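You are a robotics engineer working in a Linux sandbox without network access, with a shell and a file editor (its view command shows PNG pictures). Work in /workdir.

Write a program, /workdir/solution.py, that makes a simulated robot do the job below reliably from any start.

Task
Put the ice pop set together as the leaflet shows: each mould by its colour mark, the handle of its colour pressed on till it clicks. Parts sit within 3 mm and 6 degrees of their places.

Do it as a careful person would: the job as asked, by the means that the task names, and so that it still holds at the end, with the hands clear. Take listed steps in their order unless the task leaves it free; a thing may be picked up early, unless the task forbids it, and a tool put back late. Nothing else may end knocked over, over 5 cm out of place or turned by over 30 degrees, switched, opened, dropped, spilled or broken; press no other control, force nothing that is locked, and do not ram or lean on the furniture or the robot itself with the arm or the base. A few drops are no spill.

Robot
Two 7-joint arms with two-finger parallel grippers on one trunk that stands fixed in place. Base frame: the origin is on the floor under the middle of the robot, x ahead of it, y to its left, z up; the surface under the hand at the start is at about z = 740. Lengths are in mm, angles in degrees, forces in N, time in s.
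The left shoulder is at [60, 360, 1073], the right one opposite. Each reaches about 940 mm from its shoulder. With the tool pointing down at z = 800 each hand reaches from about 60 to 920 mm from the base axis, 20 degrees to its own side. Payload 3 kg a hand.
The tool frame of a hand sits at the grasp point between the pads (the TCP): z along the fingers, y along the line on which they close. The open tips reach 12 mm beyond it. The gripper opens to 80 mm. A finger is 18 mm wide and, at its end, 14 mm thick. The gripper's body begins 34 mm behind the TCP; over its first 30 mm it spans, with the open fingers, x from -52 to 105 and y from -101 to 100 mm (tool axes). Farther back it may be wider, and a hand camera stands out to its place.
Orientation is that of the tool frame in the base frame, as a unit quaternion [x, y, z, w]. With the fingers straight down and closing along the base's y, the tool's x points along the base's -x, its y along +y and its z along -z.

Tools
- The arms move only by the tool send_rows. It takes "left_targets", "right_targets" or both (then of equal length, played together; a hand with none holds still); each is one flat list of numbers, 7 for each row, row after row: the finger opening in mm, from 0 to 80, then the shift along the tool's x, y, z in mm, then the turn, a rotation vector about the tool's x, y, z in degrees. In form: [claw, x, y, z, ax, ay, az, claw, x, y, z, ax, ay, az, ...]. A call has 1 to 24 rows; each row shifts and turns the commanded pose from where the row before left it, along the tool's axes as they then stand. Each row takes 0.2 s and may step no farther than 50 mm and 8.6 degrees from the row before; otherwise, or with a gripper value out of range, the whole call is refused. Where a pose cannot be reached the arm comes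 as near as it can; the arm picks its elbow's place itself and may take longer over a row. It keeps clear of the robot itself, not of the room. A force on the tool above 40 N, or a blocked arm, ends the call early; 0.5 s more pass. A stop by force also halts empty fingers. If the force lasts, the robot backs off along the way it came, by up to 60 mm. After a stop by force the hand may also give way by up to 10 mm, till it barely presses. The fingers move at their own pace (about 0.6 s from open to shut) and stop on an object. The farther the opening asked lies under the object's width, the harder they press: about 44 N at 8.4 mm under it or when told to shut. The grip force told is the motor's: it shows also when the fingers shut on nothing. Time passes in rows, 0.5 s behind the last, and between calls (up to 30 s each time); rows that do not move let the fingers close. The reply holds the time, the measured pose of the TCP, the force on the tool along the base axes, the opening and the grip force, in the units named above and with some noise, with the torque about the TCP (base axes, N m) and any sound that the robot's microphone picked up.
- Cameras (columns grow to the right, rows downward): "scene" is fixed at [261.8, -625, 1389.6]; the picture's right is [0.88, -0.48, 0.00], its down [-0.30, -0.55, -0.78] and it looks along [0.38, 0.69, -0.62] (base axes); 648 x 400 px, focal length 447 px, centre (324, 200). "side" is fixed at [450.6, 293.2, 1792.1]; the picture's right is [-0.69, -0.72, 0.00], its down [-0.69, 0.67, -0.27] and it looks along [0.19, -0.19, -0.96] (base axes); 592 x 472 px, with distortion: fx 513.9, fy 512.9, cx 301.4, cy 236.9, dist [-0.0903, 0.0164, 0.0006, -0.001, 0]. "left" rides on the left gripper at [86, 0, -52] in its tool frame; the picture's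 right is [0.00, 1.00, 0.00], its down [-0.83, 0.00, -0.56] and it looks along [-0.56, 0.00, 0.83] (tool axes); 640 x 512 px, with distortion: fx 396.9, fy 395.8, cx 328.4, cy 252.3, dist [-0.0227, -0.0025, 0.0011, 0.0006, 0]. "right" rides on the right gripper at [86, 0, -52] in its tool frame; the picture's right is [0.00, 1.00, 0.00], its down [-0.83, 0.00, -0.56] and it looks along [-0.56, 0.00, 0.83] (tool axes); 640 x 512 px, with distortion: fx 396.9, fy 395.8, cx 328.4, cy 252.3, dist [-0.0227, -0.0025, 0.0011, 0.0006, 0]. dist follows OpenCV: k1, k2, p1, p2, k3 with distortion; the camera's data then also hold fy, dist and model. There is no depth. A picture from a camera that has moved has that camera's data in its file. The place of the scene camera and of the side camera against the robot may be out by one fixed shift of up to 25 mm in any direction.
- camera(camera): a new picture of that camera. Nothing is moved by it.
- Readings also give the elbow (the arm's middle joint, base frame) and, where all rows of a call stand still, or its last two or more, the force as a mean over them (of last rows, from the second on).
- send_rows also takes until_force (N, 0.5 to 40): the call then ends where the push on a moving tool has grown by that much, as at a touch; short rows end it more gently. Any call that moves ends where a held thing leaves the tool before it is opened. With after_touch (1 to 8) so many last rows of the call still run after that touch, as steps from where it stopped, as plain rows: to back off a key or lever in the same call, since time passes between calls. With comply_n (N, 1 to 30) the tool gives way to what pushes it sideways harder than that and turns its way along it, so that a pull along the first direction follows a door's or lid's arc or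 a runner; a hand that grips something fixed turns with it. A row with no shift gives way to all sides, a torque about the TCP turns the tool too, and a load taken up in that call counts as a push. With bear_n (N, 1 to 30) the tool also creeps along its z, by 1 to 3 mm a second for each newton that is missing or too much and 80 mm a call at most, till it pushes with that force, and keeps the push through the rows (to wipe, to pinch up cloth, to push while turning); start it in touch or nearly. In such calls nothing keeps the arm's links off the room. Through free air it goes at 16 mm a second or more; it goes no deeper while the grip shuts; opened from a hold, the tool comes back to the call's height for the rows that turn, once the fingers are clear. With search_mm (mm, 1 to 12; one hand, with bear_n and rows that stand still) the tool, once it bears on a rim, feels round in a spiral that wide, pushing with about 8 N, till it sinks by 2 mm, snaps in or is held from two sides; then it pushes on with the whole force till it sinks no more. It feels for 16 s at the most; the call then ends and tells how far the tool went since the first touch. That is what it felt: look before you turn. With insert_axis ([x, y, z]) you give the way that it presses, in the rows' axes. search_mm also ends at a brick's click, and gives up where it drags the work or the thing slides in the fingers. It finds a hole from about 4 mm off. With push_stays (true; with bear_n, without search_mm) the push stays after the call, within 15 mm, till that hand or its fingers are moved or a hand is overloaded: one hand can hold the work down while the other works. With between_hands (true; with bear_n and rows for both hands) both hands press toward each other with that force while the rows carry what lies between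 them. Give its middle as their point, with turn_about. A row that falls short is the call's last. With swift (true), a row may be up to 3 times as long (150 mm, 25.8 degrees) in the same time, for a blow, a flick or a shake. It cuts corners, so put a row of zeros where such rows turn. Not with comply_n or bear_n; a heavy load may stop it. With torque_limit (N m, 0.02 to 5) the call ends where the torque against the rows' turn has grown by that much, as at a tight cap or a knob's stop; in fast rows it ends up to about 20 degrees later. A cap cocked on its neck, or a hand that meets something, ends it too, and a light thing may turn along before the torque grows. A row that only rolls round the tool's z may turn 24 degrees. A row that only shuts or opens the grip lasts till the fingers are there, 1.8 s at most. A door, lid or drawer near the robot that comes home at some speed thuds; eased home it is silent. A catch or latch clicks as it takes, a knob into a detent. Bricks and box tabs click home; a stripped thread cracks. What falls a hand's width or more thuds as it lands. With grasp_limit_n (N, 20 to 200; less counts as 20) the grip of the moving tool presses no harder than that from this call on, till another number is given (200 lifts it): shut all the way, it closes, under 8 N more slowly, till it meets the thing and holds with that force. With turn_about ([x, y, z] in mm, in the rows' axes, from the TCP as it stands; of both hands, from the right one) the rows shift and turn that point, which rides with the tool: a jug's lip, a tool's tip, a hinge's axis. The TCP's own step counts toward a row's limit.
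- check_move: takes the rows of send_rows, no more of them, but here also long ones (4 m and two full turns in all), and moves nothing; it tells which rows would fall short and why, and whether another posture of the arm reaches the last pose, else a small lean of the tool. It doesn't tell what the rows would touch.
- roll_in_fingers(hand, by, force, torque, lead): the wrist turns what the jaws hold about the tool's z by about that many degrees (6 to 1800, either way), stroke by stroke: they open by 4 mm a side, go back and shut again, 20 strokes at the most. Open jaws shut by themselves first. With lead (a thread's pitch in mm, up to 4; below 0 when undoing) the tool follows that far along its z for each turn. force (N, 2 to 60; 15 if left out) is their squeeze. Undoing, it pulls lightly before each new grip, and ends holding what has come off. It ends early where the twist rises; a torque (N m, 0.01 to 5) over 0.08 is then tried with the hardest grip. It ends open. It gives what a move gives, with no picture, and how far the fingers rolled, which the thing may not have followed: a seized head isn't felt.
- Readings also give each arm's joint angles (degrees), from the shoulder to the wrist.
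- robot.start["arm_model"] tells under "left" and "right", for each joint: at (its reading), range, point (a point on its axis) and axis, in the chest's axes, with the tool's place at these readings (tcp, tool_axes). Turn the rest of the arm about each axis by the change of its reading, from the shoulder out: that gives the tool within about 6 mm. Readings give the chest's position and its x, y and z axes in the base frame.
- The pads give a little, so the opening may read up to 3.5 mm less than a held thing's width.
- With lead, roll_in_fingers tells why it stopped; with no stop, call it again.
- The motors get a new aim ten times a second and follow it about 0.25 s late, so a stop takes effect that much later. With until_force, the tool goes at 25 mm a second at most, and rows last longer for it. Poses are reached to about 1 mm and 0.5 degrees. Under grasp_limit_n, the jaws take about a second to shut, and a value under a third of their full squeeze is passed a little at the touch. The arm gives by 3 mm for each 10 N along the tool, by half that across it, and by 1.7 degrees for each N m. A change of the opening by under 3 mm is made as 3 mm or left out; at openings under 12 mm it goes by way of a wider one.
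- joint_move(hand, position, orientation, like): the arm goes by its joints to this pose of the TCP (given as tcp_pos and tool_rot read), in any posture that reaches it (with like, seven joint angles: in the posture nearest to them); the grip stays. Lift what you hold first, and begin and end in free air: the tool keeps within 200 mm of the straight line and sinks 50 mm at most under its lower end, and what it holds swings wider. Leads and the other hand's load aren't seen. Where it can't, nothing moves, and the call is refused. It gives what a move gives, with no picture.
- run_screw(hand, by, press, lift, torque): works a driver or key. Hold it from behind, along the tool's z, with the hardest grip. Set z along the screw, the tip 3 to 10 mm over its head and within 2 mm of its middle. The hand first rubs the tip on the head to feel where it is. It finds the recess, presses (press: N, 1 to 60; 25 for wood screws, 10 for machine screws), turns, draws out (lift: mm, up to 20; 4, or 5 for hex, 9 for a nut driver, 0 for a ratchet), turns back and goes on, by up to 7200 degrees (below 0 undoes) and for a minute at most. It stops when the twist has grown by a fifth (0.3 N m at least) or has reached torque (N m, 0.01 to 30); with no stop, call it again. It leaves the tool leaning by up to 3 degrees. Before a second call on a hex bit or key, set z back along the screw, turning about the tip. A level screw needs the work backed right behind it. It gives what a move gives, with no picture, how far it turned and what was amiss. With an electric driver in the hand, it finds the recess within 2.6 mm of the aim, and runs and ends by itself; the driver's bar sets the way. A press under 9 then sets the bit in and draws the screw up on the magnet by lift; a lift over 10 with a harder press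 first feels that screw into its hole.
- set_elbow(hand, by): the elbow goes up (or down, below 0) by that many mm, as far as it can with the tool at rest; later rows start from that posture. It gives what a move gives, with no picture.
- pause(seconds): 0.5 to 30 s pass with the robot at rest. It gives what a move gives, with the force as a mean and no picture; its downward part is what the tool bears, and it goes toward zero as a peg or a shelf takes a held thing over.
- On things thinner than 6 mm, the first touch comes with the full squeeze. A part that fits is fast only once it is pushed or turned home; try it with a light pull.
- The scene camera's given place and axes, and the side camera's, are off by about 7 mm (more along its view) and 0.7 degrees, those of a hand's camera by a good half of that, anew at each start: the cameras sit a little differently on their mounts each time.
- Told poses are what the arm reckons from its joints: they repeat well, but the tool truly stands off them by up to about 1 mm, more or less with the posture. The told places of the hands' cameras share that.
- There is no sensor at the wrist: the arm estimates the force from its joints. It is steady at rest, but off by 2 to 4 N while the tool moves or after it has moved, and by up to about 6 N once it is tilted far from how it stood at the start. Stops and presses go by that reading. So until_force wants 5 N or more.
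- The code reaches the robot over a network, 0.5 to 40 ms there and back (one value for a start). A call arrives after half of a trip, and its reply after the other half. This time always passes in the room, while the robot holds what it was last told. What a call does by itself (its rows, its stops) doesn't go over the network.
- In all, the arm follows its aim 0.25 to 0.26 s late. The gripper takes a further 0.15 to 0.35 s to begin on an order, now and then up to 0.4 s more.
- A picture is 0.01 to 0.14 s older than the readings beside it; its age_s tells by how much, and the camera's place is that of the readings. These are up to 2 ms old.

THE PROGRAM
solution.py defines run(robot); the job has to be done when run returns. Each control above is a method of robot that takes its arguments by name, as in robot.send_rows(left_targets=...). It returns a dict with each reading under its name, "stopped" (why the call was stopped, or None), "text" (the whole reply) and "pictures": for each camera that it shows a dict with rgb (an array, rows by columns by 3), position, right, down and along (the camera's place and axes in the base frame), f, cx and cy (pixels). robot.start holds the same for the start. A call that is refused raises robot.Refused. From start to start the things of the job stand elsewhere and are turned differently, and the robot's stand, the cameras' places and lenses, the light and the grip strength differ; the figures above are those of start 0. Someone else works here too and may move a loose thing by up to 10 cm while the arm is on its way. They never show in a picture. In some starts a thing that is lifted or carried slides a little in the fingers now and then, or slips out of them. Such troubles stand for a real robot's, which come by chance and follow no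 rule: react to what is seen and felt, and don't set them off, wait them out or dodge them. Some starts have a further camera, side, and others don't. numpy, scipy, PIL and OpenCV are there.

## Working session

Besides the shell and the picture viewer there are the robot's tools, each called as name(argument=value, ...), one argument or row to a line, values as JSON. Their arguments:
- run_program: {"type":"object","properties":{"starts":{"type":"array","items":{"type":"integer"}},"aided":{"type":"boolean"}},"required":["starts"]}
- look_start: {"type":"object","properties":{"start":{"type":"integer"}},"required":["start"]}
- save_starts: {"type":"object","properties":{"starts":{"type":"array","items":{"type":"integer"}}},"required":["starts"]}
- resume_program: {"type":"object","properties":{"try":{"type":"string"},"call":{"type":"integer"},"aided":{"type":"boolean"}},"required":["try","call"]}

Start 0 reads:
clock: 0.0
left_tcp_pos: [521.5, 314.6, 1077.8]
left_tool_rot: [0.001, 1.0, 0.0, 0.001]
left_contact_force: [0.0, 0.0, 0.0]
left_wrist_torque: [0.0, 0.0, 0.0]
left_gripper_width: 80.0
left_finger_force: 0.0
left_joint angles: [0.6, -14.7, 4.8, 133.8, 1.4, 60.8, 4.5]
left_elbow: [58.9, 353.0, 1400.0]
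right_tcp_pos: [600.3, -191.3, 1061.6]
right_tool_rot: [0.0, 1.0, 0.0, 0.0]
right_contact_force: [0.0, 0.0, 0.0]
right_wrist_torque: [0.0, 0.0, 0.0]
right_gripper_width: 80.0
right_finger_force: 0.1
right_joint angles: [12.5, 3.7, 4.9, 115.4, -0.4, 61.0, 17.6]
right_elbow: [157.9, -331.0, 1383.0]
chest position: [-0.0, 0.1, 1073.0]
chest axes: [[1.0, -0.0002, 0.0], [0.0002, 1.0, 0.0], [0.0, 0.0, 1.0]]
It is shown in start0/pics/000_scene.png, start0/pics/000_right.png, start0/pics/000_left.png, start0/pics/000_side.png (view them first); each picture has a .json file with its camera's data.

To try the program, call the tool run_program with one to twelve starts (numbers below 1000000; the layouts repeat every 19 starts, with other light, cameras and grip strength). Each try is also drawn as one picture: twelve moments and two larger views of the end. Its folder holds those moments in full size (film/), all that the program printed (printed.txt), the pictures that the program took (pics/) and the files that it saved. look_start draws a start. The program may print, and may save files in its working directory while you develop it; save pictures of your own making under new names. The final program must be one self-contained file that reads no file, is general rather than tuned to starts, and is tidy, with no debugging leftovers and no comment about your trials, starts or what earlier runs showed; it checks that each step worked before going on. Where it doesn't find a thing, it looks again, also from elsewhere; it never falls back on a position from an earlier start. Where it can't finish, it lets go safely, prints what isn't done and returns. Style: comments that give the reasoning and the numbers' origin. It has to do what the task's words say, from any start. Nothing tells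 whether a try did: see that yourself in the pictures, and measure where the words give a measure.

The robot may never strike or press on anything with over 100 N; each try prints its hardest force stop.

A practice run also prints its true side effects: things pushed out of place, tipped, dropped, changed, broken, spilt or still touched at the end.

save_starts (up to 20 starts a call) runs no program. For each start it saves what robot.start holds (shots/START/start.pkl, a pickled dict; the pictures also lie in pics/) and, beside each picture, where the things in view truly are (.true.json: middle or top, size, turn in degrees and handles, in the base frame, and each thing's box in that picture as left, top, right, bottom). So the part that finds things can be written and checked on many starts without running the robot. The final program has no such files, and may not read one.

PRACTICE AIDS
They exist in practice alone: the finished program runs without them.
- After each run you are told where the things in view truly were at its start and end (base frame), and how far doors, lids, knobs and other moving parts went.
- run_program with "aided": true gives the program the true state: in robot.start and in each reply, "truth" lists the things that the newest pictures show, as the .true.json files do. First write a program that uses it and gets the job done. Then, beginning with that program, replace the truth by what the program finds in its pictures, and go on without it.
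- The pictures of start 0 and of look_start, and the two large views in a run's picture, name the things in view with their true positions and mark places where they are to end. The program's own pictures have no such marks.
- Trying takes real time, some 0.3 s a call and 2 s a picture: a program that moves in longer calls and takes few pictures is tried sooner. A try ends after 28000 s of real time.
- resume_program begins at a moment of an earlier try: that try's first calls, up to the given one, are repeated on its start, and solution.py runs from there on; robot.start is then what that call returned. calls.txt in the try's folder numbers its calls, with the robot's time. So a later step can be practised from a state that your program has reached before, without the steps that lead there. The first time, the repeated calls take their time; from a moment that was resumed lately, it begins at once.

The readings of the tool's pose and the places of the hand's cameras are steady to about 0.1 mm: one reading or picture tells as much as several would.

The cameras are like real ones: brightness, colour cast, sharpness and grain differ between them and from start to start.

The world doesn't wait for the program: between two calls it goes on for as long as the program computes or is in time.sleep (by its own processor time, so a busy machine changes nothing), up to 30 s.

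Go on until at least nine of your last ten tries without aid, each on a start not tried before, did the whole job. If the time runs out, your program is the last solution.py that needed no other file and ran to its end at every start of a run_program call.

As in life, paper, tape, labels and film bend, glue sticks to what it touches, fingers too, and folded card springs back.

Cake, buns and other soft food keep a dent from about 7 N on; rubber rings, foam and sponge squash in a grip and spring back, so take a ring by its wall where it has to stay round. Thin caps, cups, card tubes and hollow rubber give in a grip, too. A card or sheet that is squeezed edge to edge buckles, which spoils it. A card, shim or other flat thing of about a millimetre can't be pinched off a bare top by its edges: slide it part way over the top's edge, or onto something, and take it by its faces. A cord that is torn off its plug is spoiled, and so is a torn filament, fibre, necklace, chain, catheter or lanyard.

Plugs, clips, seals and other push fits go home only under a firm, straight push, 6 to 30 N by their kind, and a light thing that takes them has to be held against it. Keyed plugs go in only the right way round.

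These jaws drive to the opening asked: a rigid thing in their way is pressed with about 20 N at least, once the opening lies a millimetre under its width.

```bash
cd /workdir; ls -laR . | head -50; for f in start0/pics/*.json; do echo $f; cat $f; echo; done; nproc; free -g; python3 -V; python3 -c "import cv2, scipy, numpy; print(cv2.__version__, scipy.__version__, numpy.__version__)"
```

```text
.:
total 16
drwxr-xr-x  4 agent agent 4096 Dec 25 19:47 .
drwxr-xr-x 22 root  root  4096 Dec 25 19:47 ..
drwxr-xr-x  2 agent agent 4096 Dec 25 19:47 pics
drwxr-xr-x  3 agent agent 4096 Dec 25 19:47 start0

./pics:
total 8
drwxr-xr-x 2 agent agent 4096 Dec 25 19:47 .
drwxr-xr-x 4 agent agent 4096 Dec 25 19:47 ..

./start0:
total 12
drwxr-xr-x 3 agent agent 4096 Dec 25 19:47 .
drwxr-xr-x 4 agent agent 4096 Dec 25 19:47 ..
drwxr-xr-x 2 agent agent 4096 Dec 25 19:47 pics

./start0/pics:
total 1800
drwxr-xr-x 2 agent agent   4096 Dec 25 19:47 .
drwxr-xr-x 3 agent agent   4096 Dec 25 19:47 ..
-rw-r--r-- 1 agent agent    269 Jan  1  1970 000_left.json
-rw-r--r-- 1 agent agent 469616 Jan  1  1970 000_left.png
-rw-r--r-- 1 agent agent    275 Jan  1  1970 000_right.json
-rw-r--r-- 1 agent agent 458296 Jan  1  1970 000_right.png
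-rw-r--r-- 1 agent agent    196 Jan  1  1970 000_scene.json
-rw-r--r-- 1 agent agent 417321 Jan  1  1970 000_scene.png
-rw-r--r-- 1 agent agent    274 Jan  1  1970 000_side.json
-rw-r--r-- 1 agent agent 468786 Jan  1  1970 000_side.png
start0/pics/000_left.json
{"position": [434.8, 313.9, 1129.2], "right": [0.002, 1.0, 0.0], "down": [0.8262, -0.0016, 0.5635], "along": [0.5635, -0.0011, -0.8262], "f": 396.9, "cx": 328.4, "cy": 252.3, "fy": 395.8, "dist": [-0.0227, -0.0025, 0.0011, 0.0006, 0], "model": "radial", "age_s": 0.033}
start0/pics/000_right.json
{"position": [514.1, -191.7, 1114.6], "right": [0.0012, 1.0, -0.0002], "down": [0.8275, -0.0009, 0.5615], "along": [0.5615, -0.0007, -0.8275], "f": 396.9, "cx": 328.4, "cy": 252.3, "fy": 395.8, "dist": [-0.0227, -0.0025, 0.0011, 0.0006, 0], "model": "radial", "age_s": 0.015}
start0/pics/000_scene.json
{"position": [261.8, -625.0, 1389.6], "right": [0.8767, -0.481, 0.0], "down": [-0.2997, -0.5464, -0.7821], "along": [0.3761, 0.6857, -0.6232], "f": 447.2, "cx": 324.0, "cy": 200.0, "age_s": 0.061}
start0/pics/000_side.json
{"position": [450.6, 293.2, 1792.1], "right": [-0.6938, -0.7201, 0.0], "down": [-0.6933, 0.668, -0.2706], "along": [0.1949, -0.1878, -0.9627], "f": 513.9, "cx": 301.4, "cy": 236.9, "fy": 512.9, "dist": [-0.0903, 0.0164, 0.0006, -0.001, 0], "model": "radial", "age_s": 0.086}
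2
               total        used        free      shared  buff/cache   available
Mem:               3           0           3           0           0           3
Swap:              0           0           0
Python 3.13.15
4.12.0 1.16.1 2.3.5
```

View /workdir/start0/pics/000_scene.png

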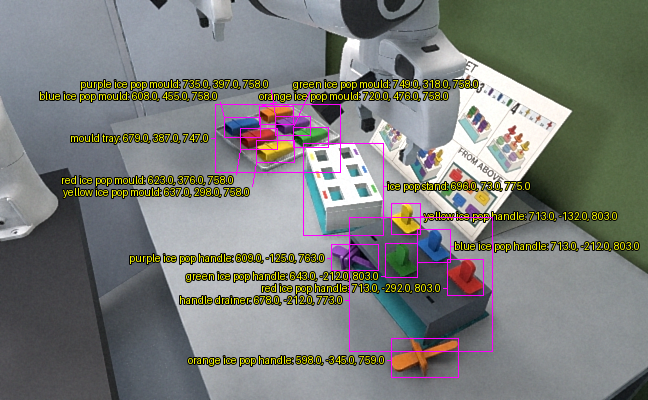

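View /workdir/start0/pics/000_right.png

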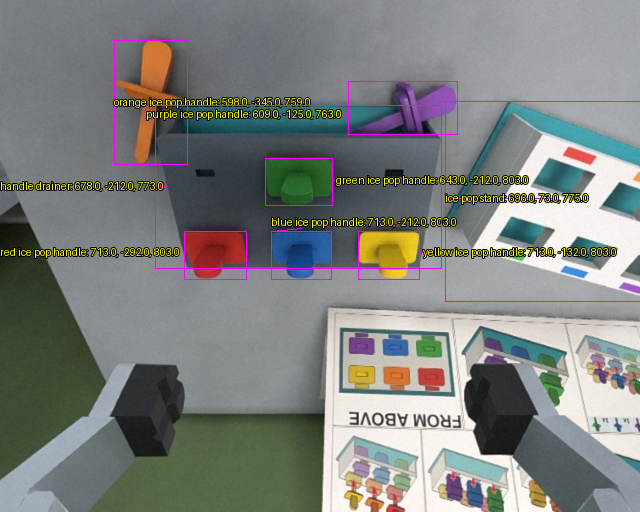

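View /workdir/start0/pics/000_left.png

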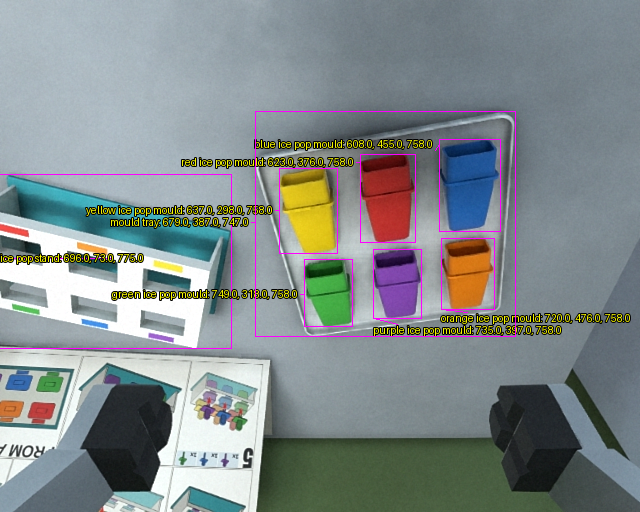

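View /workdir/start0/pics/000_side.png

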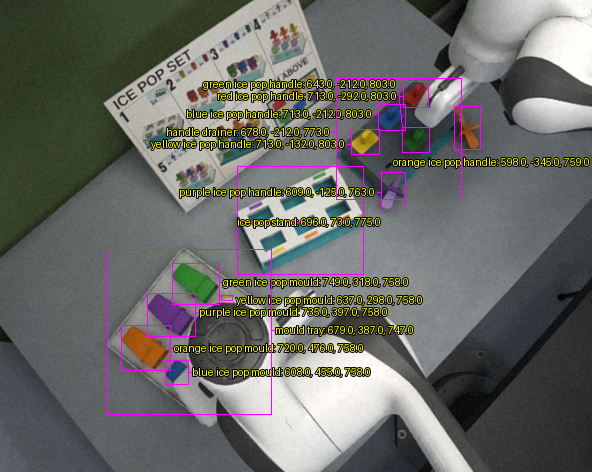

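save_starts(
  starts=[0,1,2,3,4,5,6,7,8,9,10,11,12,13,14,15,16,17,18],
)

```text
shots/0: start.pkl, pics/000_scene.true.json, pics/000_right.true.json, pics/000_left.true.json, pics/000_side.true.json
shots/1: start.pkl, pics/000_scene.true.json, pics/000_right.true.json, pics/000_left.true.json, pics/000_side.true.json
shots/2: start.pkl, pics/000_scene.true.json, pics/000_right.true.json, pics/000_left.true.json, pics/000_side.true.json
shots/3: start.pkl, pics/000_scene.true.json, pics/000_right.true.json, pics/000_left.true.json, pics/000_side.true.json
shots/4: start.pkl, pics/000_scene.true.json, pics/000_right.true.json, pics/000_left.true.json, pics/000_side.true.json
shots/5: start.pkl, pics/000_scene.true.json, pics/000_right.true.json, pics/000_left.true.json, pics/000_side.true.json
shots/6: start.pkl, pics/000_scene.true.json, pics/000_right.true.json, pics/000_left.true.json, pics/000_side.true.json
shots/7: start.pkl, pics/000_scene.true.json, pics/000_right.true.json, pics/000_left.true.json, pics/000_side.true.json
shots/8: start.pkl, pics/000_scene.true.json, pics/000_right.true.json, pics/000_left.true.json, pics/000_side.true.json
shots/9: start.pkl, pics/000_scene.true.json, pics/000_right.true.json, pics/000_left.true.json, pics/000_side.true.json
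shots/10: start.pkl, pics/000_scene.true.json, pics/000_right.true.json, pics/000_left.true.json, pics/000_side.true.json
shots/11: start.pkl, pics/000_scene.true.json, pics/000_right.true.json, pics/000_left.true.json, pics/000_side.true.json
shots/12: start.pkl, pics/000_scene.true.json, pics/000_right.true.json, pics/000_left.true.json, pics/000_side.true.json
shots/13: start.pkl, pics/000_scene.true.json, pics/000_right.true.json, pics/000_left.true.json, pics/000_side.true.json
shots/14: start.pkl, pics/000_scene.true.json, pics/000_right.true.json, pics/000_left.true.json, pics/000_side.true.json
shots/15: start.pkl, pics/000_scene.true.json, pics/000_right.true.json, pics/000_left.true.json, pics/000_side.true.json
shots/16: start.pkl, pics/000_scene.true.json, pics/000_right.true.json, pics/000_left.true.json, pics/000_side.true.json
shots/17: start.pkl, pics/000_scene.true.json, pics/000_right.true.json, pics/000_left.true.json, pics/000_side.true.json
shots/18: start.pkl, pics/000_scene.true.json, pics/000_right.true.json, pics/000_left.true.json, pics/000_side.true.json
```

```bash
cd /workdir; ls -R shots | head -40
```

```text
shots:
0
1
10
11
12
13
14
15
16
17
18
2
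3
4
5
6
7
8
9

shots/0:
pics
start.pkl

shots/0/pics:
000_left.json
000_left.png
000_left.true.json
000_right.json
000_right.png
000_right.true.json
000_scene.json
000_scene.png
000_scene.true.json
000_side.json
000_side.png
000_side.true.json

shots/1:
```

```bash
cd /workdir; cat shots/0/pics/000_scene.true.json; python3 -c "
import pickle
s=pickle.load(open('shots/0/start.pkl','rb'))
for k,v in s.items():
    if k=='pictures':
        for c,p in v.items(): print(c,{a:(b.shape if a=='rgb' else b) for a,b in p.items()})
    else: print(k,repr(v))
"
```

```text
{"time_s": 0.0, "things": [{"name": "ice pop stand", "centre": [696.0, 73.0, 775.0], "size": [236.0, 132.0, 70.0], "yaw": 73.0, "tilt": 0, "foot_top_z": [740.0, 810.0], "box": [303, 143, 383, 235]}, {"name": "red ice pop mould", "centre": [623.0, 376.0, 758.0], "size": [52.0, 32.0, 90.0], "yaw": -79.0, "tilt": 84, "foot_top_z": [738.0, 779.0], "box": [240, 128, 277, 149]}, {"name": "orange ice pop mould", "centre": [720.0, 476.0, 758.0], "size": [52.0, 32.0, 90.0], "yaw": -79.0, "tilt": 84, "foot_top_z": [738.0, 779.0], "box": [259, 106, 293, 124]}, {"name": "yellow ice pop mould", "centre": [637.0, 298.0, 758.0], "size": [52.0, 32.0, 90.0], "yaw": -79.0, "tilt": 84, "foot_top_z": [738.0, 779.0], "box": [256, 140, 294, 162]}, {"name": "green ice pop mould", "centre": [749.0, 318.0, 758.0], "size": [52.0, 32.0, 90.0], "yaw": -79.0, "tilt": 84, "foot_top_z": [738.0, 779.0], "box": [293, 127, 328, 147]}, {"name": "blue ice pop mould", "centre": [608.0, 455.0, 758.0], "size": [52.0, 32.0, 90.0], "yaw": -79.0, "tilt": 84, "foot_top_z": [738.0, 779.0], "box": [224, 117, 260, 137]}, {"name": "purple ice pop mould", "centre": [735.0, 397.0, 758.0], "size": [52.0, 32.0, 90.0], "yaw": -79.0, "tilt": 84, "foot_top_z": [738.0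, 779.0], "box": [275, 116, 310, 135]}, {"name": "red ice pop handle", "centre": [713.0, -292.0, 803.0], "size": [52.0, 32.0, 106.0], "yaw": -90.0, "tilt": 0, "foot_top_z": [750.0, 856.0], "box": [447, 259, 483, 295]}, {"name": "orange ice pop handle", "centre": [598.0, -345.0, 759.0], "size": [52.0, 32.0, 106.0], "yaw": -107.0, "tilt": 106, "foot_top_z": [729.0, 789.0], "box": [391, 338, 458, 377]}, {"name": "yellow ice pop handle", "centre": [713.0, -132.0, 803.0], "size": [52.0, 32.0, 106.0], "yaw": -90.0, "tilt": 0, "foot_top_z": [750.0, 856.0], "box": [391, 203, 420, 234]}, {"name": "green ice pop handle", "centre": [643.0, -212.0, 803.0], "size": [52.0, 32.0, 106.0], "yaw": -90.0, "tilt": 0, "foot_top_z": [750.0, 856.0], "box": [385, 243, 417, 277]}, {"name": "blue ice pop handle", "centre": [713.0, -212.0, 803.0], "size": [52.0, 32.0, 106.0], "yaw": -90.0, "tilt": 0, "foot_top_z": [750.0, 856.0], "box": [417, 229, 450, 262]}, {"name": "purple ice pop handle", "centre": [609.0, -125.0, 763.0], "size": [52.0, 32.0, 106.0], "yaw": -159.0, "tilt": 100, "foot_top_z": [738.0, 789.0], "box": [331, 244, 378, 270]}, {"name": "handle drainer", "centre": [678.0, -212.0, 773.0], "size": [240.0, 150.0, 66.0], "yaw": -90.0, "tilt": 0, "foot_top_z": [740.0, 806.0], "box": [349, 217, 492, 351]}, {"name": "mould tray", "centre": [679.0, 387.0, 747.0], "size": [250.0, 250.0, 14.0], "yaw": -79.0, "tilt": 0, "foot_top_z": [740.0, 754.0], "box": [215, 104, 340, 172]}]}stopped None
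text 'clock: 0.0\nleft_tcp_pos: [521.5, 314.6, 1077.8]\nleft_tool_rot: [0.001, 1.0, 0.0, 0.001]\nleft_contact_force: [0.0, 0.0, 0.0]\nleft_wrist_torque: [0.0, 0.0, 0.0]\nleft_gripper_width: 80.0\nleft_finger_force: 0.0\nleft_joint angles: [0.6, -14.7, 4.8, 133.8, 1.4, 60.8, 4.5]\nleft_elbow: [58.9, 353.0, 1400.0]\nright_tcp_pos: [600.3, -191.3, 1061.6]\nright_tool_rot: [0.0, 1.0, 0.0, 0.0]\nright_contact_force: [0.0, 0.0, 0.0]\nright_wrist_torque: [0.0, 0.0, 0.0]\nright_gripper_width: 80.0\nright_finger_force: 0.1\nright_joint angles: [12.5, 3.7, 4.9, 115.4, -0.4, 61.0, 17.6]\nright_elbow: [157.9, -331.0, 1383.0]\nchest position: [-0.0, 0.1, 1073.0]\nchest axes: [[1.0, -0.0002, 0.0], [0.0002, 1.0, 0.0], [0.0, 0.0, 1.0]]'
clock 0.0
left_tcp_pos [521.5, 314.6, 1077.8]
left_tool_rot [0.001, 1.0, 0.0, 0.001]
left_contact_force [0.0, 0.0, 0.0]
left_wrist_torque [0.0, 0.0, 0.0]
left_gripper_width 80.0
left_finger_force 0.0
left_joint angles [0.6, -14.7, 4.8, 133.8, 1.4, 60.8, 4.5]
left_elbow [58.9, 353.0, 1400.0]
right_tcp_pos [600.3, -191.3, 1061.6]
right_tool_rot [0.0, 1.0, 0.0, 0.0]
right_contact_force [0.0, 0.0, 0.0]
right_wrist_torque [0.0, 0.0, 0.0]
right_gripper_width 80.0
right_finger_force 0.1
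right_joint angles [12.5, 3.7, 4.9, 115.4, -0.4, 61.0, 17.6]
right_elbow [157.9, -331.0, 1383.0]
chest position [-0.0, 0.1, 1073.0]
chest axes [[1.0, -0.0002, 0.0], [0.0002, 1.0, 0.0], [0.0, 0.0, 1.0]]
scene {'position': array([ 261.8, -625. , 1389.6]), 'right': array([ 0.8767, -0.481 ,  0.    ]), 'down': array([-0.2997, -0.5464, -0.7821]), 'along': array([ 0.3761,  0.6857, -0.6232]), 'f': 447.2, 'cx': 324.0, 'cy': 200.0, 'age_s': 0.061, 'rgb': (400, 648, 3)}
right {'position': array([ 514.1, -191.7, 1114.6]), 'right': array([ 1.2e-03,  1.0e+00, -2.0e-04]), 'down': array([ 0.8275, -0.0009,  0.5615]), 'along': array([ 5.615e-01, -7.000e-04, -8.275e-01]), 'f': 396.9, 'cx': 328.4, 'cy': 252.3, 'fy': 395.8, 'dist': array([-0.0227, -0.0025,  0.0011,  0.0006,  0.    ]), 'model': 'radial', 'age_s': 0.015, 'rgb': (512, 640, 3)}
left {'position': array([ 434.8,  313.9, 1129.2]), 'right': array([0.002, 1.   , 0.   ]), 'down': array([ 0.8262, -0.0016,  0.5635]), 'along': array([ 0.5635, -0.0011, -0.8262]), 'f': 396.9, 'cx': 328.4, 'cy': 252.3, 'fy': 395.8, 'dist': array([-0.0227, -0.0025,  0.0011,  0.0006,  0.    ]), 'model': 'radial', 'age_s': 0.033, 'rgb': (512, 640, 3)}
side {'position': array([ 450.6,  293.2, 1792.1]), 'right': array([-0.6938, -0.7201,  0.    ]), 'down': array([-0.6933,  0.668 , -0.2706]), 'along': array([ 0.1949, -0.1878, -0.9627]), 'f': 513.9, 'cx': 301.4, 'cy': 236.9, 'fy': 512.9, 'dist': array([-0.0903,  0.0164,  0.0006, -0.001 ,  0.    ]), 'model': 'radial', 'age_s': 0.086, 'rgb': (472, 592, 3)}
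arm_model {'left': {'at': [0.57, -14.73, 4.77, 133.85, 1.39, 60.75, 4.46], 'range': [[-164.0, 164.0], [-99.0, 99.0], [-164.0, 164.0], [6.0, 174.0], [-164.0, 164.0], [-33.0, 179.0], [-209.0, 119.0]], 'point': [[60.0, 360.0, 0.0], [60.0, 360.0, 0.0], [-20.3, 360.8, 305.6], [59.1, 353.1, 326.5], [433.3, 321.6, 211.4], [433.3, 321.6, 211.4], [521.2, 314.7, 104.6]], 'axis': [[0.0, 0.0, -1.0], [0.0099, 1.0, 0.0], [0.2542, -0.0025, -0.9672], [0.0903, 0.9957, 0.0211], [-0.8705, 0.0686, 0.4873], [0.0786, 0.9969, 0.0], [-0.0015, 0.0002, 1.0]], 'slides': [False, False, False, False, False, False, False], 'tcp': [521.3, 314.7, 4.6], 'tool_axes': [[-1.0, 0.0008, -0.0015], [0.0008, 1.0, -0.0002], [0.0015, -0.0002, -1.0]]}, 'right': {'at': [12.53, 3.68, 4.91, 115.38, -0.36, 61.01, 17.61], 'range': [[-164.0, 164.0], [-99.0, 99.0], [-164.0, 164.0], [6.0, 174.0], [-164.0, 164.0], [-33.0, 179.0], [-209.0, 119.0]], 'point': [[60.0, -360.0, 0.0], [60.0, -360.0, 0.0], [79.8, -355.6, 315.3], [158.4, -330.9, 310.1], [516.7, -217.8, 195.8], [516.7, -217.8, 195.8], [600.5, -191.2, 88.7]], 'axis': [[0.0, 0.0, 1.0], [-0.2169, 0.9762, 0.0], [0.0627, 0.0139, 0.9979], [-0.2995, 0.9541, 0.0055], [0.8333, 0.2644, -0.4855], [-0.3024, 0.9532, 0.0], [-0.0009, -0.0003, -1.0]], 'slides': [False, False, False, False, False, False, False], 'tcp': [600.4, -191.2, -11.3], 'tool_axes': [[-1.0, 0.0002, 0.0009], [0.0002, 1.0, -0.0003], [-0.0009, -0.0003, -1.0]]}}
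```

```bash
cd /workdir; mkdir -p my; python3 -c "
import cv2,numpy as np
for j,rng in enumerate([range(0,6),range(6,12),range(12,19)]):
    ims=[cv2.imread(f'shots/{i}/pics/000_scene.png') for i in rng]
    ims=[cv2.resize(i,(648,400)) for i in ims]
    while len(ims)%2: ims.append(np.zeros_like(ims[0]))
    cv2.imwrite(f'my/scenes{j}.png',np.vstack([np.hstack(ims[k:k+2]) for k in range(0,len(ims),2)]))
"
```

```text
(no output)
```

View /workdir/my/scenes0.png

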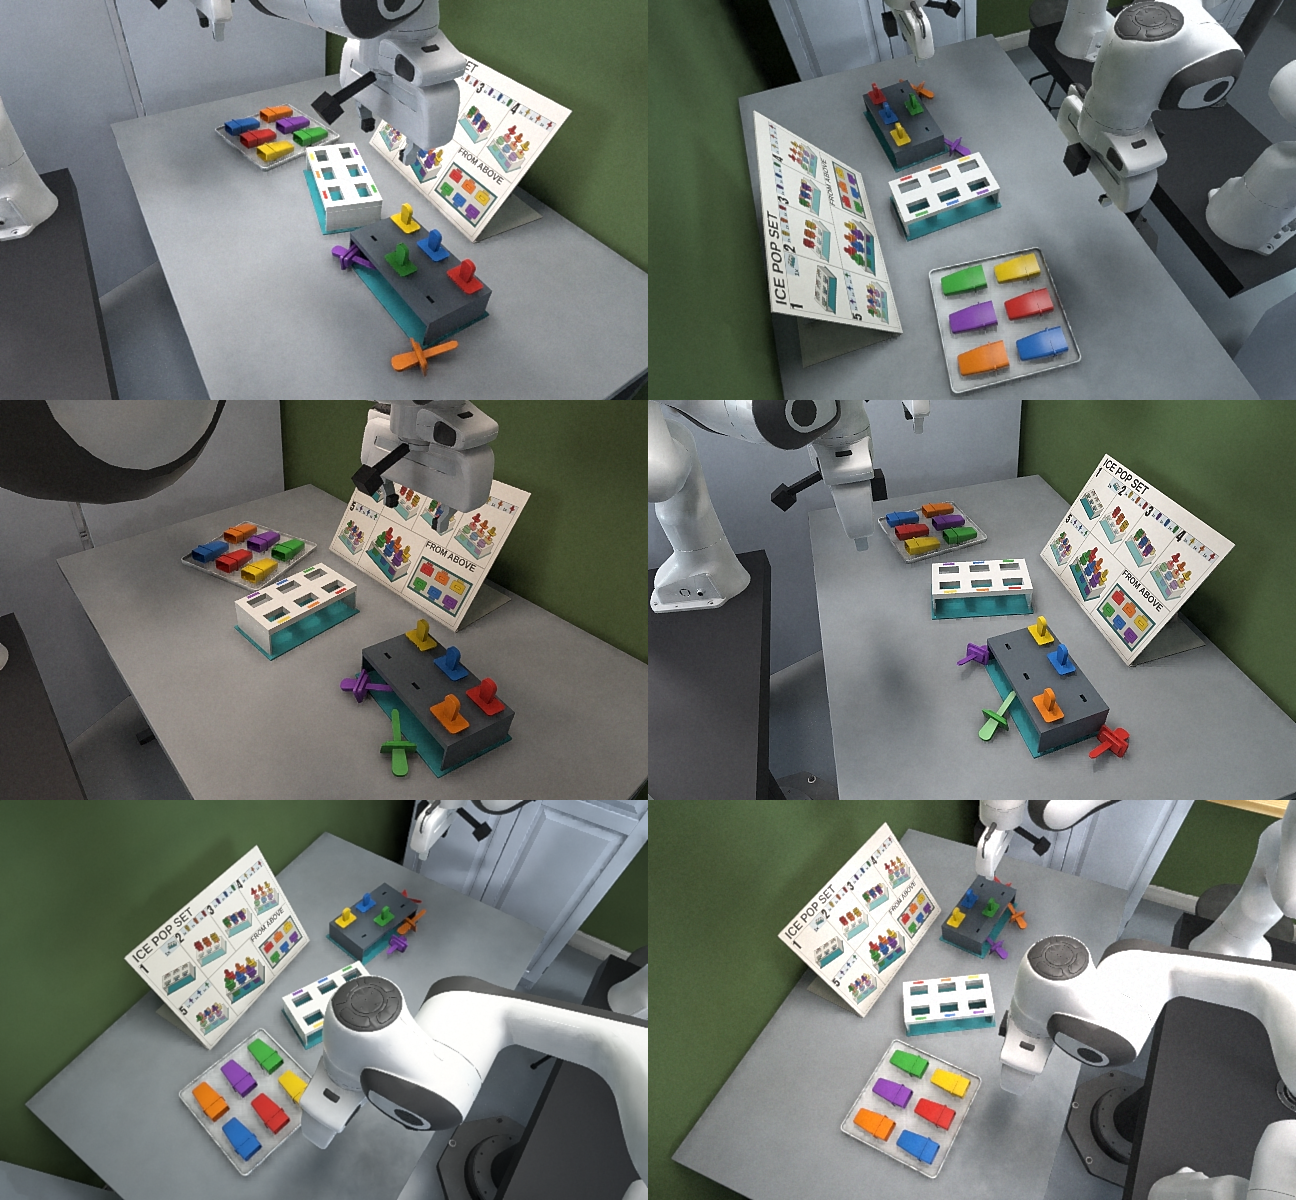

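```bash
cd /workdir; python3 -c "
import json,glob,pickle
for i in range(19):
    T={}
    for f in glob.glob(f'shots/{i}/pics/*.true.json'):
        for t in json.load(open(f))['things']: T[t['name']]=t
    s=pickle.load(open(f'shots/{i}/start.pkl','rb'))
    print('==',i,'L',s['left_tcp_pos'],'R',s['right_tcp_pos'],s['chest position'][2], 'side' in s['pictures'])
    for n,t in T.items():
        sh=n.replace('ice pop ','')
        if 'mould' in n and 'tray' not in n:
            print('   %s %s %d/%d;'%(sh[:3],[int(c) for c in t['centre']],t['yaw'],t['tilt']),end='')
        elif 'pop handle' in n:
            if t['tilt']>1: print('\n   LYING %s %s %d/%d;'%(sh[:3],[int(c) for c in t['centre']],t['yaw'],t['tilt']),end='')
        else: print('\n  ',sh,t['centre'],t['size'],t['yaw'],end='')
    print('\n  sizes',set(tuple(t['size']) for n,t in T.items() if 'pop mould' in n or 'pop handle' in n), len(T))
"
```

```text
== 0 L [521.5, 314.6, 1077.8] R [600.3, -191.3, 1061.6] 1073.0 True

   stand [696.0, 73.0, 775.0] [236.0, 132.0, 70.0] 73.0   red [623, 376, 758] -79/84;   ora [720, 476, 758] -79/84;   yel [637, 298, 758] -79/84;   gre [749, 318, 758] -79/84;   blu [608, 455, 758] -79/84;   pur [735, 397, 758] -79/84;
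   LYING ora [598, -345, 759] -107/106;
   LYING pur [609, -125, 763] -159/100;
   handle drainer [678.0, -212.0, 773.0] [240.0, 150.0, 66.0] -90.0
   mould tray [679.0, 387.0, 747.0] [250.0, 250.0, 14.0] -79.0
  sizes {(52.0, 32.0, 106.0), (52.0, 32.0, 90.0)} 15
== 1 L [483.9, 280.3, 1026.7] R [639.7, -179.9, 1012.4] 1073.1 True

   stand [666.0, 49.0, 775.0] [236.0, 132.0, 70.0] -179.0   red [605, 358, 758] -99/84;   ora [730, 419, 758] -99/84;   yel [592, 279, 758] -99/84;   gre [705, 261, 758] -99/84;   blu [617, 437, 758] -99/84;   pur [717, 340, 758] -99/84;
   LYING ora [608, -336, 762] -129/109;
   LYING pur [590, -101, 759] -139/106;
   handle drainer [685.0, -208.0, 773.0] [240.0, 150.0, 66.0] -85.0
   mould tray [661.0, 349.0, 747.0] [250.0, 250.0, 14.0] -99.0
   pop leaflet [938.0, 95.0, 873.0] [420.0, 193.0, 265.0] -93.0
  sizes {(52.0, 32.0, 106.0), (52.0, 32.0, 90.0)} 16
== 2 L [521.2, 370.8, 1104.3] R [677.5, -151.4, 1078.3] 1073.0 True

   stand [639.0, 99.0, 775.0] [236.0, 132.0, 70.0] -177.0   red [638, 368, 758] -70/84;   ora [719, 482, 758] -70/84;   yel [665, 293, 758] -70/84;   gre [772, 331, 758] -70/84;   blu [611, 444, 758] -70/84;   pur [745, 406, 758] -70/84;
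   LYING gre [578, -260, 759] -38/106;
   LYING pur [614, -149, 763] -151/110;
   handle drainer [682.0, -230.0, 773.0] [240.0, 150.0, 66.0] -99.0
   mould tray [691.0, 387.0, 747.0] [250.0, 250.0, 14.0] -70.0
   pop leaflet [963.0, 78.0, 873.0] [420.0, 193.0, 265.0] -90.0
  sizes {(52.0, 32.0, 106.0), (52.0, 32.0, 90.0)} 16
== 3 L [582.2, 311.4, 1104.6] R [407.9, -48.4, 1074.3] 1072.9 True

   stand [663.0, 93.0, 775.0] [236.0, 132.0, 70.0] 166.0   red [571, 421, 758] -82/84;   ora [673, 515, 758] -82/84;   yel [582, 341, 758] -82/84;   gre [695, 357, 758] -82/84;   blu [560, 500, 758] -82/84;   pur [684, 436, 758] -82/84;
   LYING red [735, -359, 759] 111/106;
   LYING gre [581, -245, 759] -56/106;
   LYING pur [583, -97, 762] 124/109;
   mould tray [627.0, 428.0, 747.0] [250.0, 250.0, 14.0] -82.0
   handle drainer [679.0, -212.0, 773.0] [240.0, 150.0, 66.0] -87.0
  sizes {(52.0, 32.0, 106.0), (52.0, 32.0, 90.0)} 15
== 4 L [492.5, 367.6, 1045.4] R [660.2, -223.3, 1064.6] 1072.9 True

   stand [701.0, 111.0, 775.0] [236.0, 132.0, 70.0] 66.0   red [661, 418, 758] -101/84;   ora [788, 475, 758] -101/84;   yel [646, 340, 758] -101/84;   gre [758, 318, 758] -101/84;   blu [676, 497, 758] -101/84;   pur [773, 397, 758] -101/84;
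   LYING red [736, -328, 759] 93/106;
   LYING ora [673, -255, 764] 165/106;
   LYING pur [667, -152, 762] -3/109;
   handle drainer [762.0, -181.0, 773.0] [240.0, 150.0, 66.0] -101.0
   mould tray [716.0, 408.0, 747.0] [250.0, 250.0, 14.0] -101.0
  sizes {(52.0, 32.0, 106.0), (52.0, 32.0, 90.0)} 15
== 5 L [478.8, 251.3, 1028.7] R [681.0, -144.7, 1060.9] 1072.9 True

   stand [709.0, 100.0, 775.0] [236.0, 132.0, 70.0] -151.0   red [629, 369, 758] -93/84;   ora [748, 442, 758] -93/84;   yel [625, 289, 758] -93/84;   gre [738, 283, 758] -93/84;   blu [634, 449, 758] -93/84;   pur [743, 362, 758] -93/84;
   LYING red [723, -360, 762] -113/109;
   LYING ora [648, -269, 759] -125/106;
   LYING pur [668, -135, 759] -112/106;
   handle drainer [744.0, -215.0, 773.0] [240.0, 150.0, 66.0] -96.0
   mould tray [686.0, 366.0, 747.0] [250.0, 250.0, 14.0] -93.0
   pop leaflet [984.0, -8.0, 873.0] [420.0, 193.0, 265.0] -95.0
  sizes {(52.0, 32.0, 106.0), (52.0, 32.0, 90.0)} 16
== 6 L [472.7, 251.0, 1041.3] R [405.4, -64.7, 1102.6] 1072.8 True

   stand [691.0, 131.0, 775.0] [236.0, 132.0, 70.0] 24.0   red [637, 406, 758] -96/84;   ora [759, 474, 758] -96/84;   yel [629, 327, 758] -96/84;   gre [742, 314, 758] -96/84;   blu [646, 486, 758] -96/84;   pur [751, 394, 758] -96/84;
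   LYING red [811, -385, 769] -74/113;
   LYING ora [633, -259, 761] 45/102;
   LYING pur [651, -85, 759] -81/106;
   mould tray [694.0, 400.0, 747.0] [250.0, 250.0, 14.0] -96.0
  sizes {(52.0, 32.0, 106.0), (52.0, 32.0, 90.0)} 14
== 7 L [476.9, 270.8, 1042.8] R [621.6, -192.9, 1091.5] 1073.0 True

   stand [636.0, 66.0, 775.0] [236.0, 132.0, 70.0] 141.0   red [580, 354, 758] -82/84;   ora [681, 449, 758] -82/84;   yel [591, 274, 758] -82/84;   gre [704, 290, 758] -82/84;   blu [568, 433, 758] -82/84;   pur [692, 370, 758] -82/84;
   LYING red [732, -403, 762] -64/109;
   LYING ora [615, -403, 762] -85/109;
   LYING yel [698, -136, 802] 67/6;
   LYING gre [581, -264, 762] -172/109;
   handle drainer [678.0, -262.0, 773.0] [240.0, 150.0, 66.0] -90.0
   mould tray [636.0, 361.0, 747.0] [250.0, 250.0, 14.0] -82.0
  sizes {(52.0, 32.0, 106.0), (52.0, 32.0, 90.0)} 15
== 8 L [527.1, 321.2, 1081.4] R [609.2, -110.0, 1057.5] 1073.0 True

   stand [678.0, 137.0, 775.0] [236.0, 132.0, 70.0] -137.0   red [599, 454, 758] -74/84;   ora [686, 563, 758] -74/84;   yel [621, 377, 758] -74/84;   gre [731, 409, 758] -74/84;   blu [576, 531, 758] -74/84;   pur [708, 486, 758] -74/84;
   LYING red [731, -331, 759] 91/106;
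   LYING ora [601, -313, 759] -123/106;
   LYING pur [625, -103, 764] 98/106;
   handle drainer [703.0, -183.0, 773.0] [240.0, 150.0, 66.0] -92.0
   mould tray [653.0, 470.0, 747.0] [250.0, 250.0, 14.0] -74.0
  sizes {(52.0, 32.0, 106.0), (52.0, 32.0, 90.0)} 15
== 9 L [487.7, 260.9, 1026.5] R [563.6, -188.8, 1011.8] 1072.9 True

   stand [631.0, 106.0, 775.0] [236.0, 132.0, 70.0] -155.0   red [658, 415, 758] -95/84;   ora [778, 484, 758] -95/84;   yel [650, 335, 758] -95/84;   gre [764, 325, 758] -95/84;   blu [665, 495, 758] -95/84;   pur [771, 405, 758] -95/84;
   LYING ora [667, -352, 803] -112/2;
   LYING gre [598, -286, 758] 100/99;
   LYING pur [603, -110, 762] 175/109;
   handle drainer [694.0, -230.0, 773.0] [240.0, 150.0, 66.0] -93.0
   mould tray [714.0, 410.0, 747.0] [250.0, 250.0, 14.0] -95.0
   pop leaflet [908.0, 21.0, 873.0] [420.0, 193.0, 265.0] -86.0
  sizes {(52.0, 32.0, 106.0), (52.0, 32.0, 90.0)} 16
== 10 L [598.1, 299.8, 1014.9] R [664.3, -139.6, 1059.8] 1073.0 True

   stand [662.0, 85.0, 775.0] [236.0, 132.0, 70.0] -166.0   red [599, 397, 758] -90/84;   ora [713, 478, 758] -90/84;   yel [600, 317, 758] -90/84;   gre [714, 318, 758] -90/84;   blu [599, 477, 758] -90/84;   pur [713, 398, 758] -90/84;
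   LYING ora [717, -387, 759] -88/106;
   LYING gre [621, -252, 759] -81/106;
   LYING pur [598, -162, 759] -76/106;
   mould tray [656.0, 398.0, 747.0] [250.0, 250.0, 14.0] -90.0
   handle drainer [694.0, -237.0, 773.0] [240.0, 150.0, 66.0] -79.0
   pop leaflet [950.0, 68.0, 873.0] [420.0, 193.0, 265.0] -91.0
  sizes {(52.0, 32.0, 106.0), (52.0, 32.0, 90.0)} 16
== 11 L [439.9, 336.9, 1076.2] R [478.9, -78.5, 1047.0] 1073.1 True

   stand [695.0, 101.0, 775.0] [236.0, 132.0, 70.0] 168.0   red [592, 397, 758] -99/84;   ora [717, 458, 758] -99/84;   yel [579, 318, 758] -99/84;   gre [692, 300, 758] -99/84;   blu [605, 476, 758] -99/84;   pur [705, 379, 758] -99/84;
   LYING ora [633, -331, 759] 50/106;
   LYING gre [607, -179, 762] -38/109;
   handle drainer [699.0, -193.0, 773.0] [240.0, 150.0, 66.0] -99.0
   mould tray [648.0, 388.0, 747.0] [250.0, 250.0, 14.0] -99.0
  sizes {(52.0, 32.0, 106.0), (52.0, 32.0, 90.0)} 15
== 12 L [445.6, 355.7, 1093.8] R [665.2, -159.9, 1058.9] 1073.0 True

   stand [600.0, 102.0, 775.0] [236.0, 132.0, 70.0] 152.0   red [623, 406, 758] -102/84;   ora [751, 461, 758] -102/84;   yel [607, 328, 758] -102/84;   gre [718, 305, 758] -102/84;   blu [639, 484, 758] -102/84;   pur [735, 383, 758] -102/84;
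   LYING gre [581, -222, 763] -157/110;
   LYING pur [586, -88, 759] 177/106;
   handle drainer [664.0, -216.0, 773.0] [240.0, 150.0, 66.0] -92.0
   pop leaflet [938.0, 0.0, 873.0] [420.0, 193.0, 265.0] -88.0
   mould tray [679.0, 395.0, 747.0] [250.0, 250.0, 14.0] -102.0
  sizes {(52.0, 32.0, 106.0), (52.0, 32.0, 90.0)} 16
== 13 L [437.2, 303.2, 1111.7] R [551.0, -163.6, 1034.8] 1073.1 True

   stand [696.0, 120.0, 775.0] [236.0, 132.0, 70.0] -22.0   red [606, 427, 758] -108/84;   ora [739, 468, 758] -108/84;   yel [581, 351, 758] -108/84;   gre [689, 316, 758] -108/84;   blu [631, 503, 758] -108/84;   pur [714, 392, 758] -108/84;
   LYING ora [655, -359, 762] 95/109;
   LYING pur [591, -81, 759] -163/106;
   handle drainer [678.0, -212.0, 773.0] [240.0, 150.0, 66.0] -90.0
   mould tray [660.0, 410.0, 747.0] [250.0, 250.0, 14.0] -108.0
  sizes {(52.0, 32.0, 106.0), (52.0, 32.0, 90.0)} 15
== 14 L [553.8, 207.9, 1011.5] R [525.0, -204.0, 1025.8] 1073.1 True

   stand [648.0, 13.0, 775.0] [236.0, 132.0, 70.0] -17.0   red [608, 304, 758] -97/84;   ora [730, 370, 758] -97/84;   yel [598, 225, 758] -97/84;   gre [711, 211, 758] -97/84;   blu [617, 383, 758] -97/84;   pur [721, 291, 758] -97/84;
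   LYING red [714, -394, 803] 99/2;
   LYING ora [575, -313, 759] -123/106;
   handle drainer [675.0, -271.0, 773.0] [240.0, 150.0, 66.0] -91.0
   mould tray [664.0, 297.0, 747.0] [250.0, 250.0, 14.0] -97.0
   pop leaflet [928.0, 66.0, 873.0] [420.0, 193.0, 265.0] -91.0
  sizes {(52.0, 32.0, 106.0), (52.0, 32.0, 90.0)} 16
== 15 L [429.7, 292.7, 1106.6] R [397.8, -609.3, 1013.4] 1073.0 True

   stand [678.0, 66.0, 775.0] [236.0, 132.0, 70.0] -171.0   red [600, 343, 758] -80/84;   ora [699, 441, 758] -80/84;   yel [613, 264, 758] -80/84;   gre [726, 284, 758] -80/84;   blu [586, 422, 758] -80/84;   pur [712, 362, 758] -80/84;
   LYING gre [639, -257, 764] 127/106;
   LYING pur [654, -128, 801] 56/10;
   mould tray [656.0, 353.0, 747.0] [250.0, 250.0, 14.0] -80.0
  sizes {(52.0, 32.0, 106.0), (52.0, 32.0, 90.0)} 14
== 16 L [484.2, 224.0, 1035.4] R [510.9, -210.2, 1030.9] 1073.0 True

   stand [647.0, -58.0, 775.0] [236.0, 132.0, 70.0] 19.0   red [568, 334, 758] -89/84;   ora [680, 416, 758] -89/84;   yel [570, 254, 758] -89/84;   gre [684, 256, 758] -89/84;   blu [566, 414, 758] -89/84;   pur [682, 336, 758] -89/84;
   LYING ora [597, -409, 762] -177/109;
   LYING pur [574, -202, 759] -65/106;
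   handle drainer [683.0, -303.0, 773.0] [240.0, 150.0, 66.0] -83.0
   mould tray [625.0, 335.0, 747.0] [250.0, 250.0, 14.0] -89.0
  sizes {(52.0, 32.0, 106.0), (52.0, 32.0, 90.0)} 15
== 17 L [547.1, 341.3, 1012.3] R [527.6, -104.5, 1032.5] 1073.1 True

   stand [641.0, 100.0, 775.0] [236.0, 132.0, 70.0] -172.0   red [589, 394, 758] -98/84;   ora [713, 457, 758] -98/84;   yel [578, 315, 758] -98/84;   gre [691, 298, 758] -98/84;   blu [601, 473, 758] -98/84;   pur [702, 378, 758] -98/84;
   LYING red [818, -324, 759] 79/106;
   LYING ora [662, -338, 759] -105/106;
   LYING gre [643, -252, 762] -141/109;
   LYING pur [653, -55, 759] -59/106;
   mould tray [645.0, 386.0, 747.0] [250.0, 250.0, 14.0] -98.0
   handle drainer [728.0, -193.0, 773.0] [240.0, 150.0, 66.0] -81.0
  sizes {(52.0, 32.0, 106.0), (52.0, 32.0, 90.0)} 15
== 18 L [523.8, 364.8, 1050.2] R [641.8, -148.7, 1082.2] 1073.1 True

   stand [666.0, 94.0, 775.0] [236.0, 132.0, 70.0] -132.0   red [585, 393, 758] -74/84;   ora [673, 501, 758] -74/84;   yel [607, 316, 758] -74/84;   gre [717, 348, 758] -74/84;   blu [563, 470, 758] -74/84;   pur [695, 424, 758] -74/84;
   LYING ora [624, -326, 763] 173/104;
   LYING pur [590, -167, 759] -75/106;
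   handle drainer [681.0, -209.0, 773.0] [240.0, 150.0, 66.0] -75.0
   mould tray [640.0, 409.0, 747.0] [250.0, 250.0, 14.0] -74.0
   pop leaflet [926.0, -19.0, 873.0] [420.0, 193.0, 265.0] -88.0
  sizes {(52.0, 32.0, 106.0), (52.0, 32.0, 90.0)} 16
```

```bash
cd /workdir; python3 -c "
import cv2,numpy as np
ims=[]
for i in range(19):
    im=cv2.imread(f'shots/{i}/pics/000_right.png'); print(i,im.shape)
    im=cv2.resize(im,(640,512))[:380]
    im=cv2.resize(im,(480,285),interpolation=cv2.INTER_AREA)
    cv2.putText(im,str(i),(5,25),0,0.9,(0,255,255),2); ims.append(im)
ims.append(np.zeros_like(ims[0]))
cv2.imwrite('my/rights.png',np.vstack([np.hstack(ims[k:k+4]) for k in range(0,20,4)]))
im=cv2.imread('shots/2/pics/000_scene.png')[60:240,320:550]
im2=cv2.imread('shots/3/pics/000_scene.png')[45:275,380:600]
cv2.imwrite('my/leaf.png',cv2.resize(im2,None,fx=4,fy=4,interpolation=cv2.INTER_CUBIC))
"
```

```text
0 (512, 640, 3)
1 (512, 640, 3)
2 (512, 640, 3)
3 (512, 640, 3)
4 (512, 640, 3)
5 (512, 640, 3)
6 (512, 640, 3)
7 (512, 640, 3)
8 (512, 640, 3)
9 (512, 640, 3)
10 (512, 640, 3)
11 (512, 640, 3)
12 (512, 640, 3)
13 (512, 640, 3)
14 (512, 640, 3)
15 (512, 640, 3)
16 (512, 640, 3)
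17 (512, 640, 3)
18 (512, 640, 3)
```

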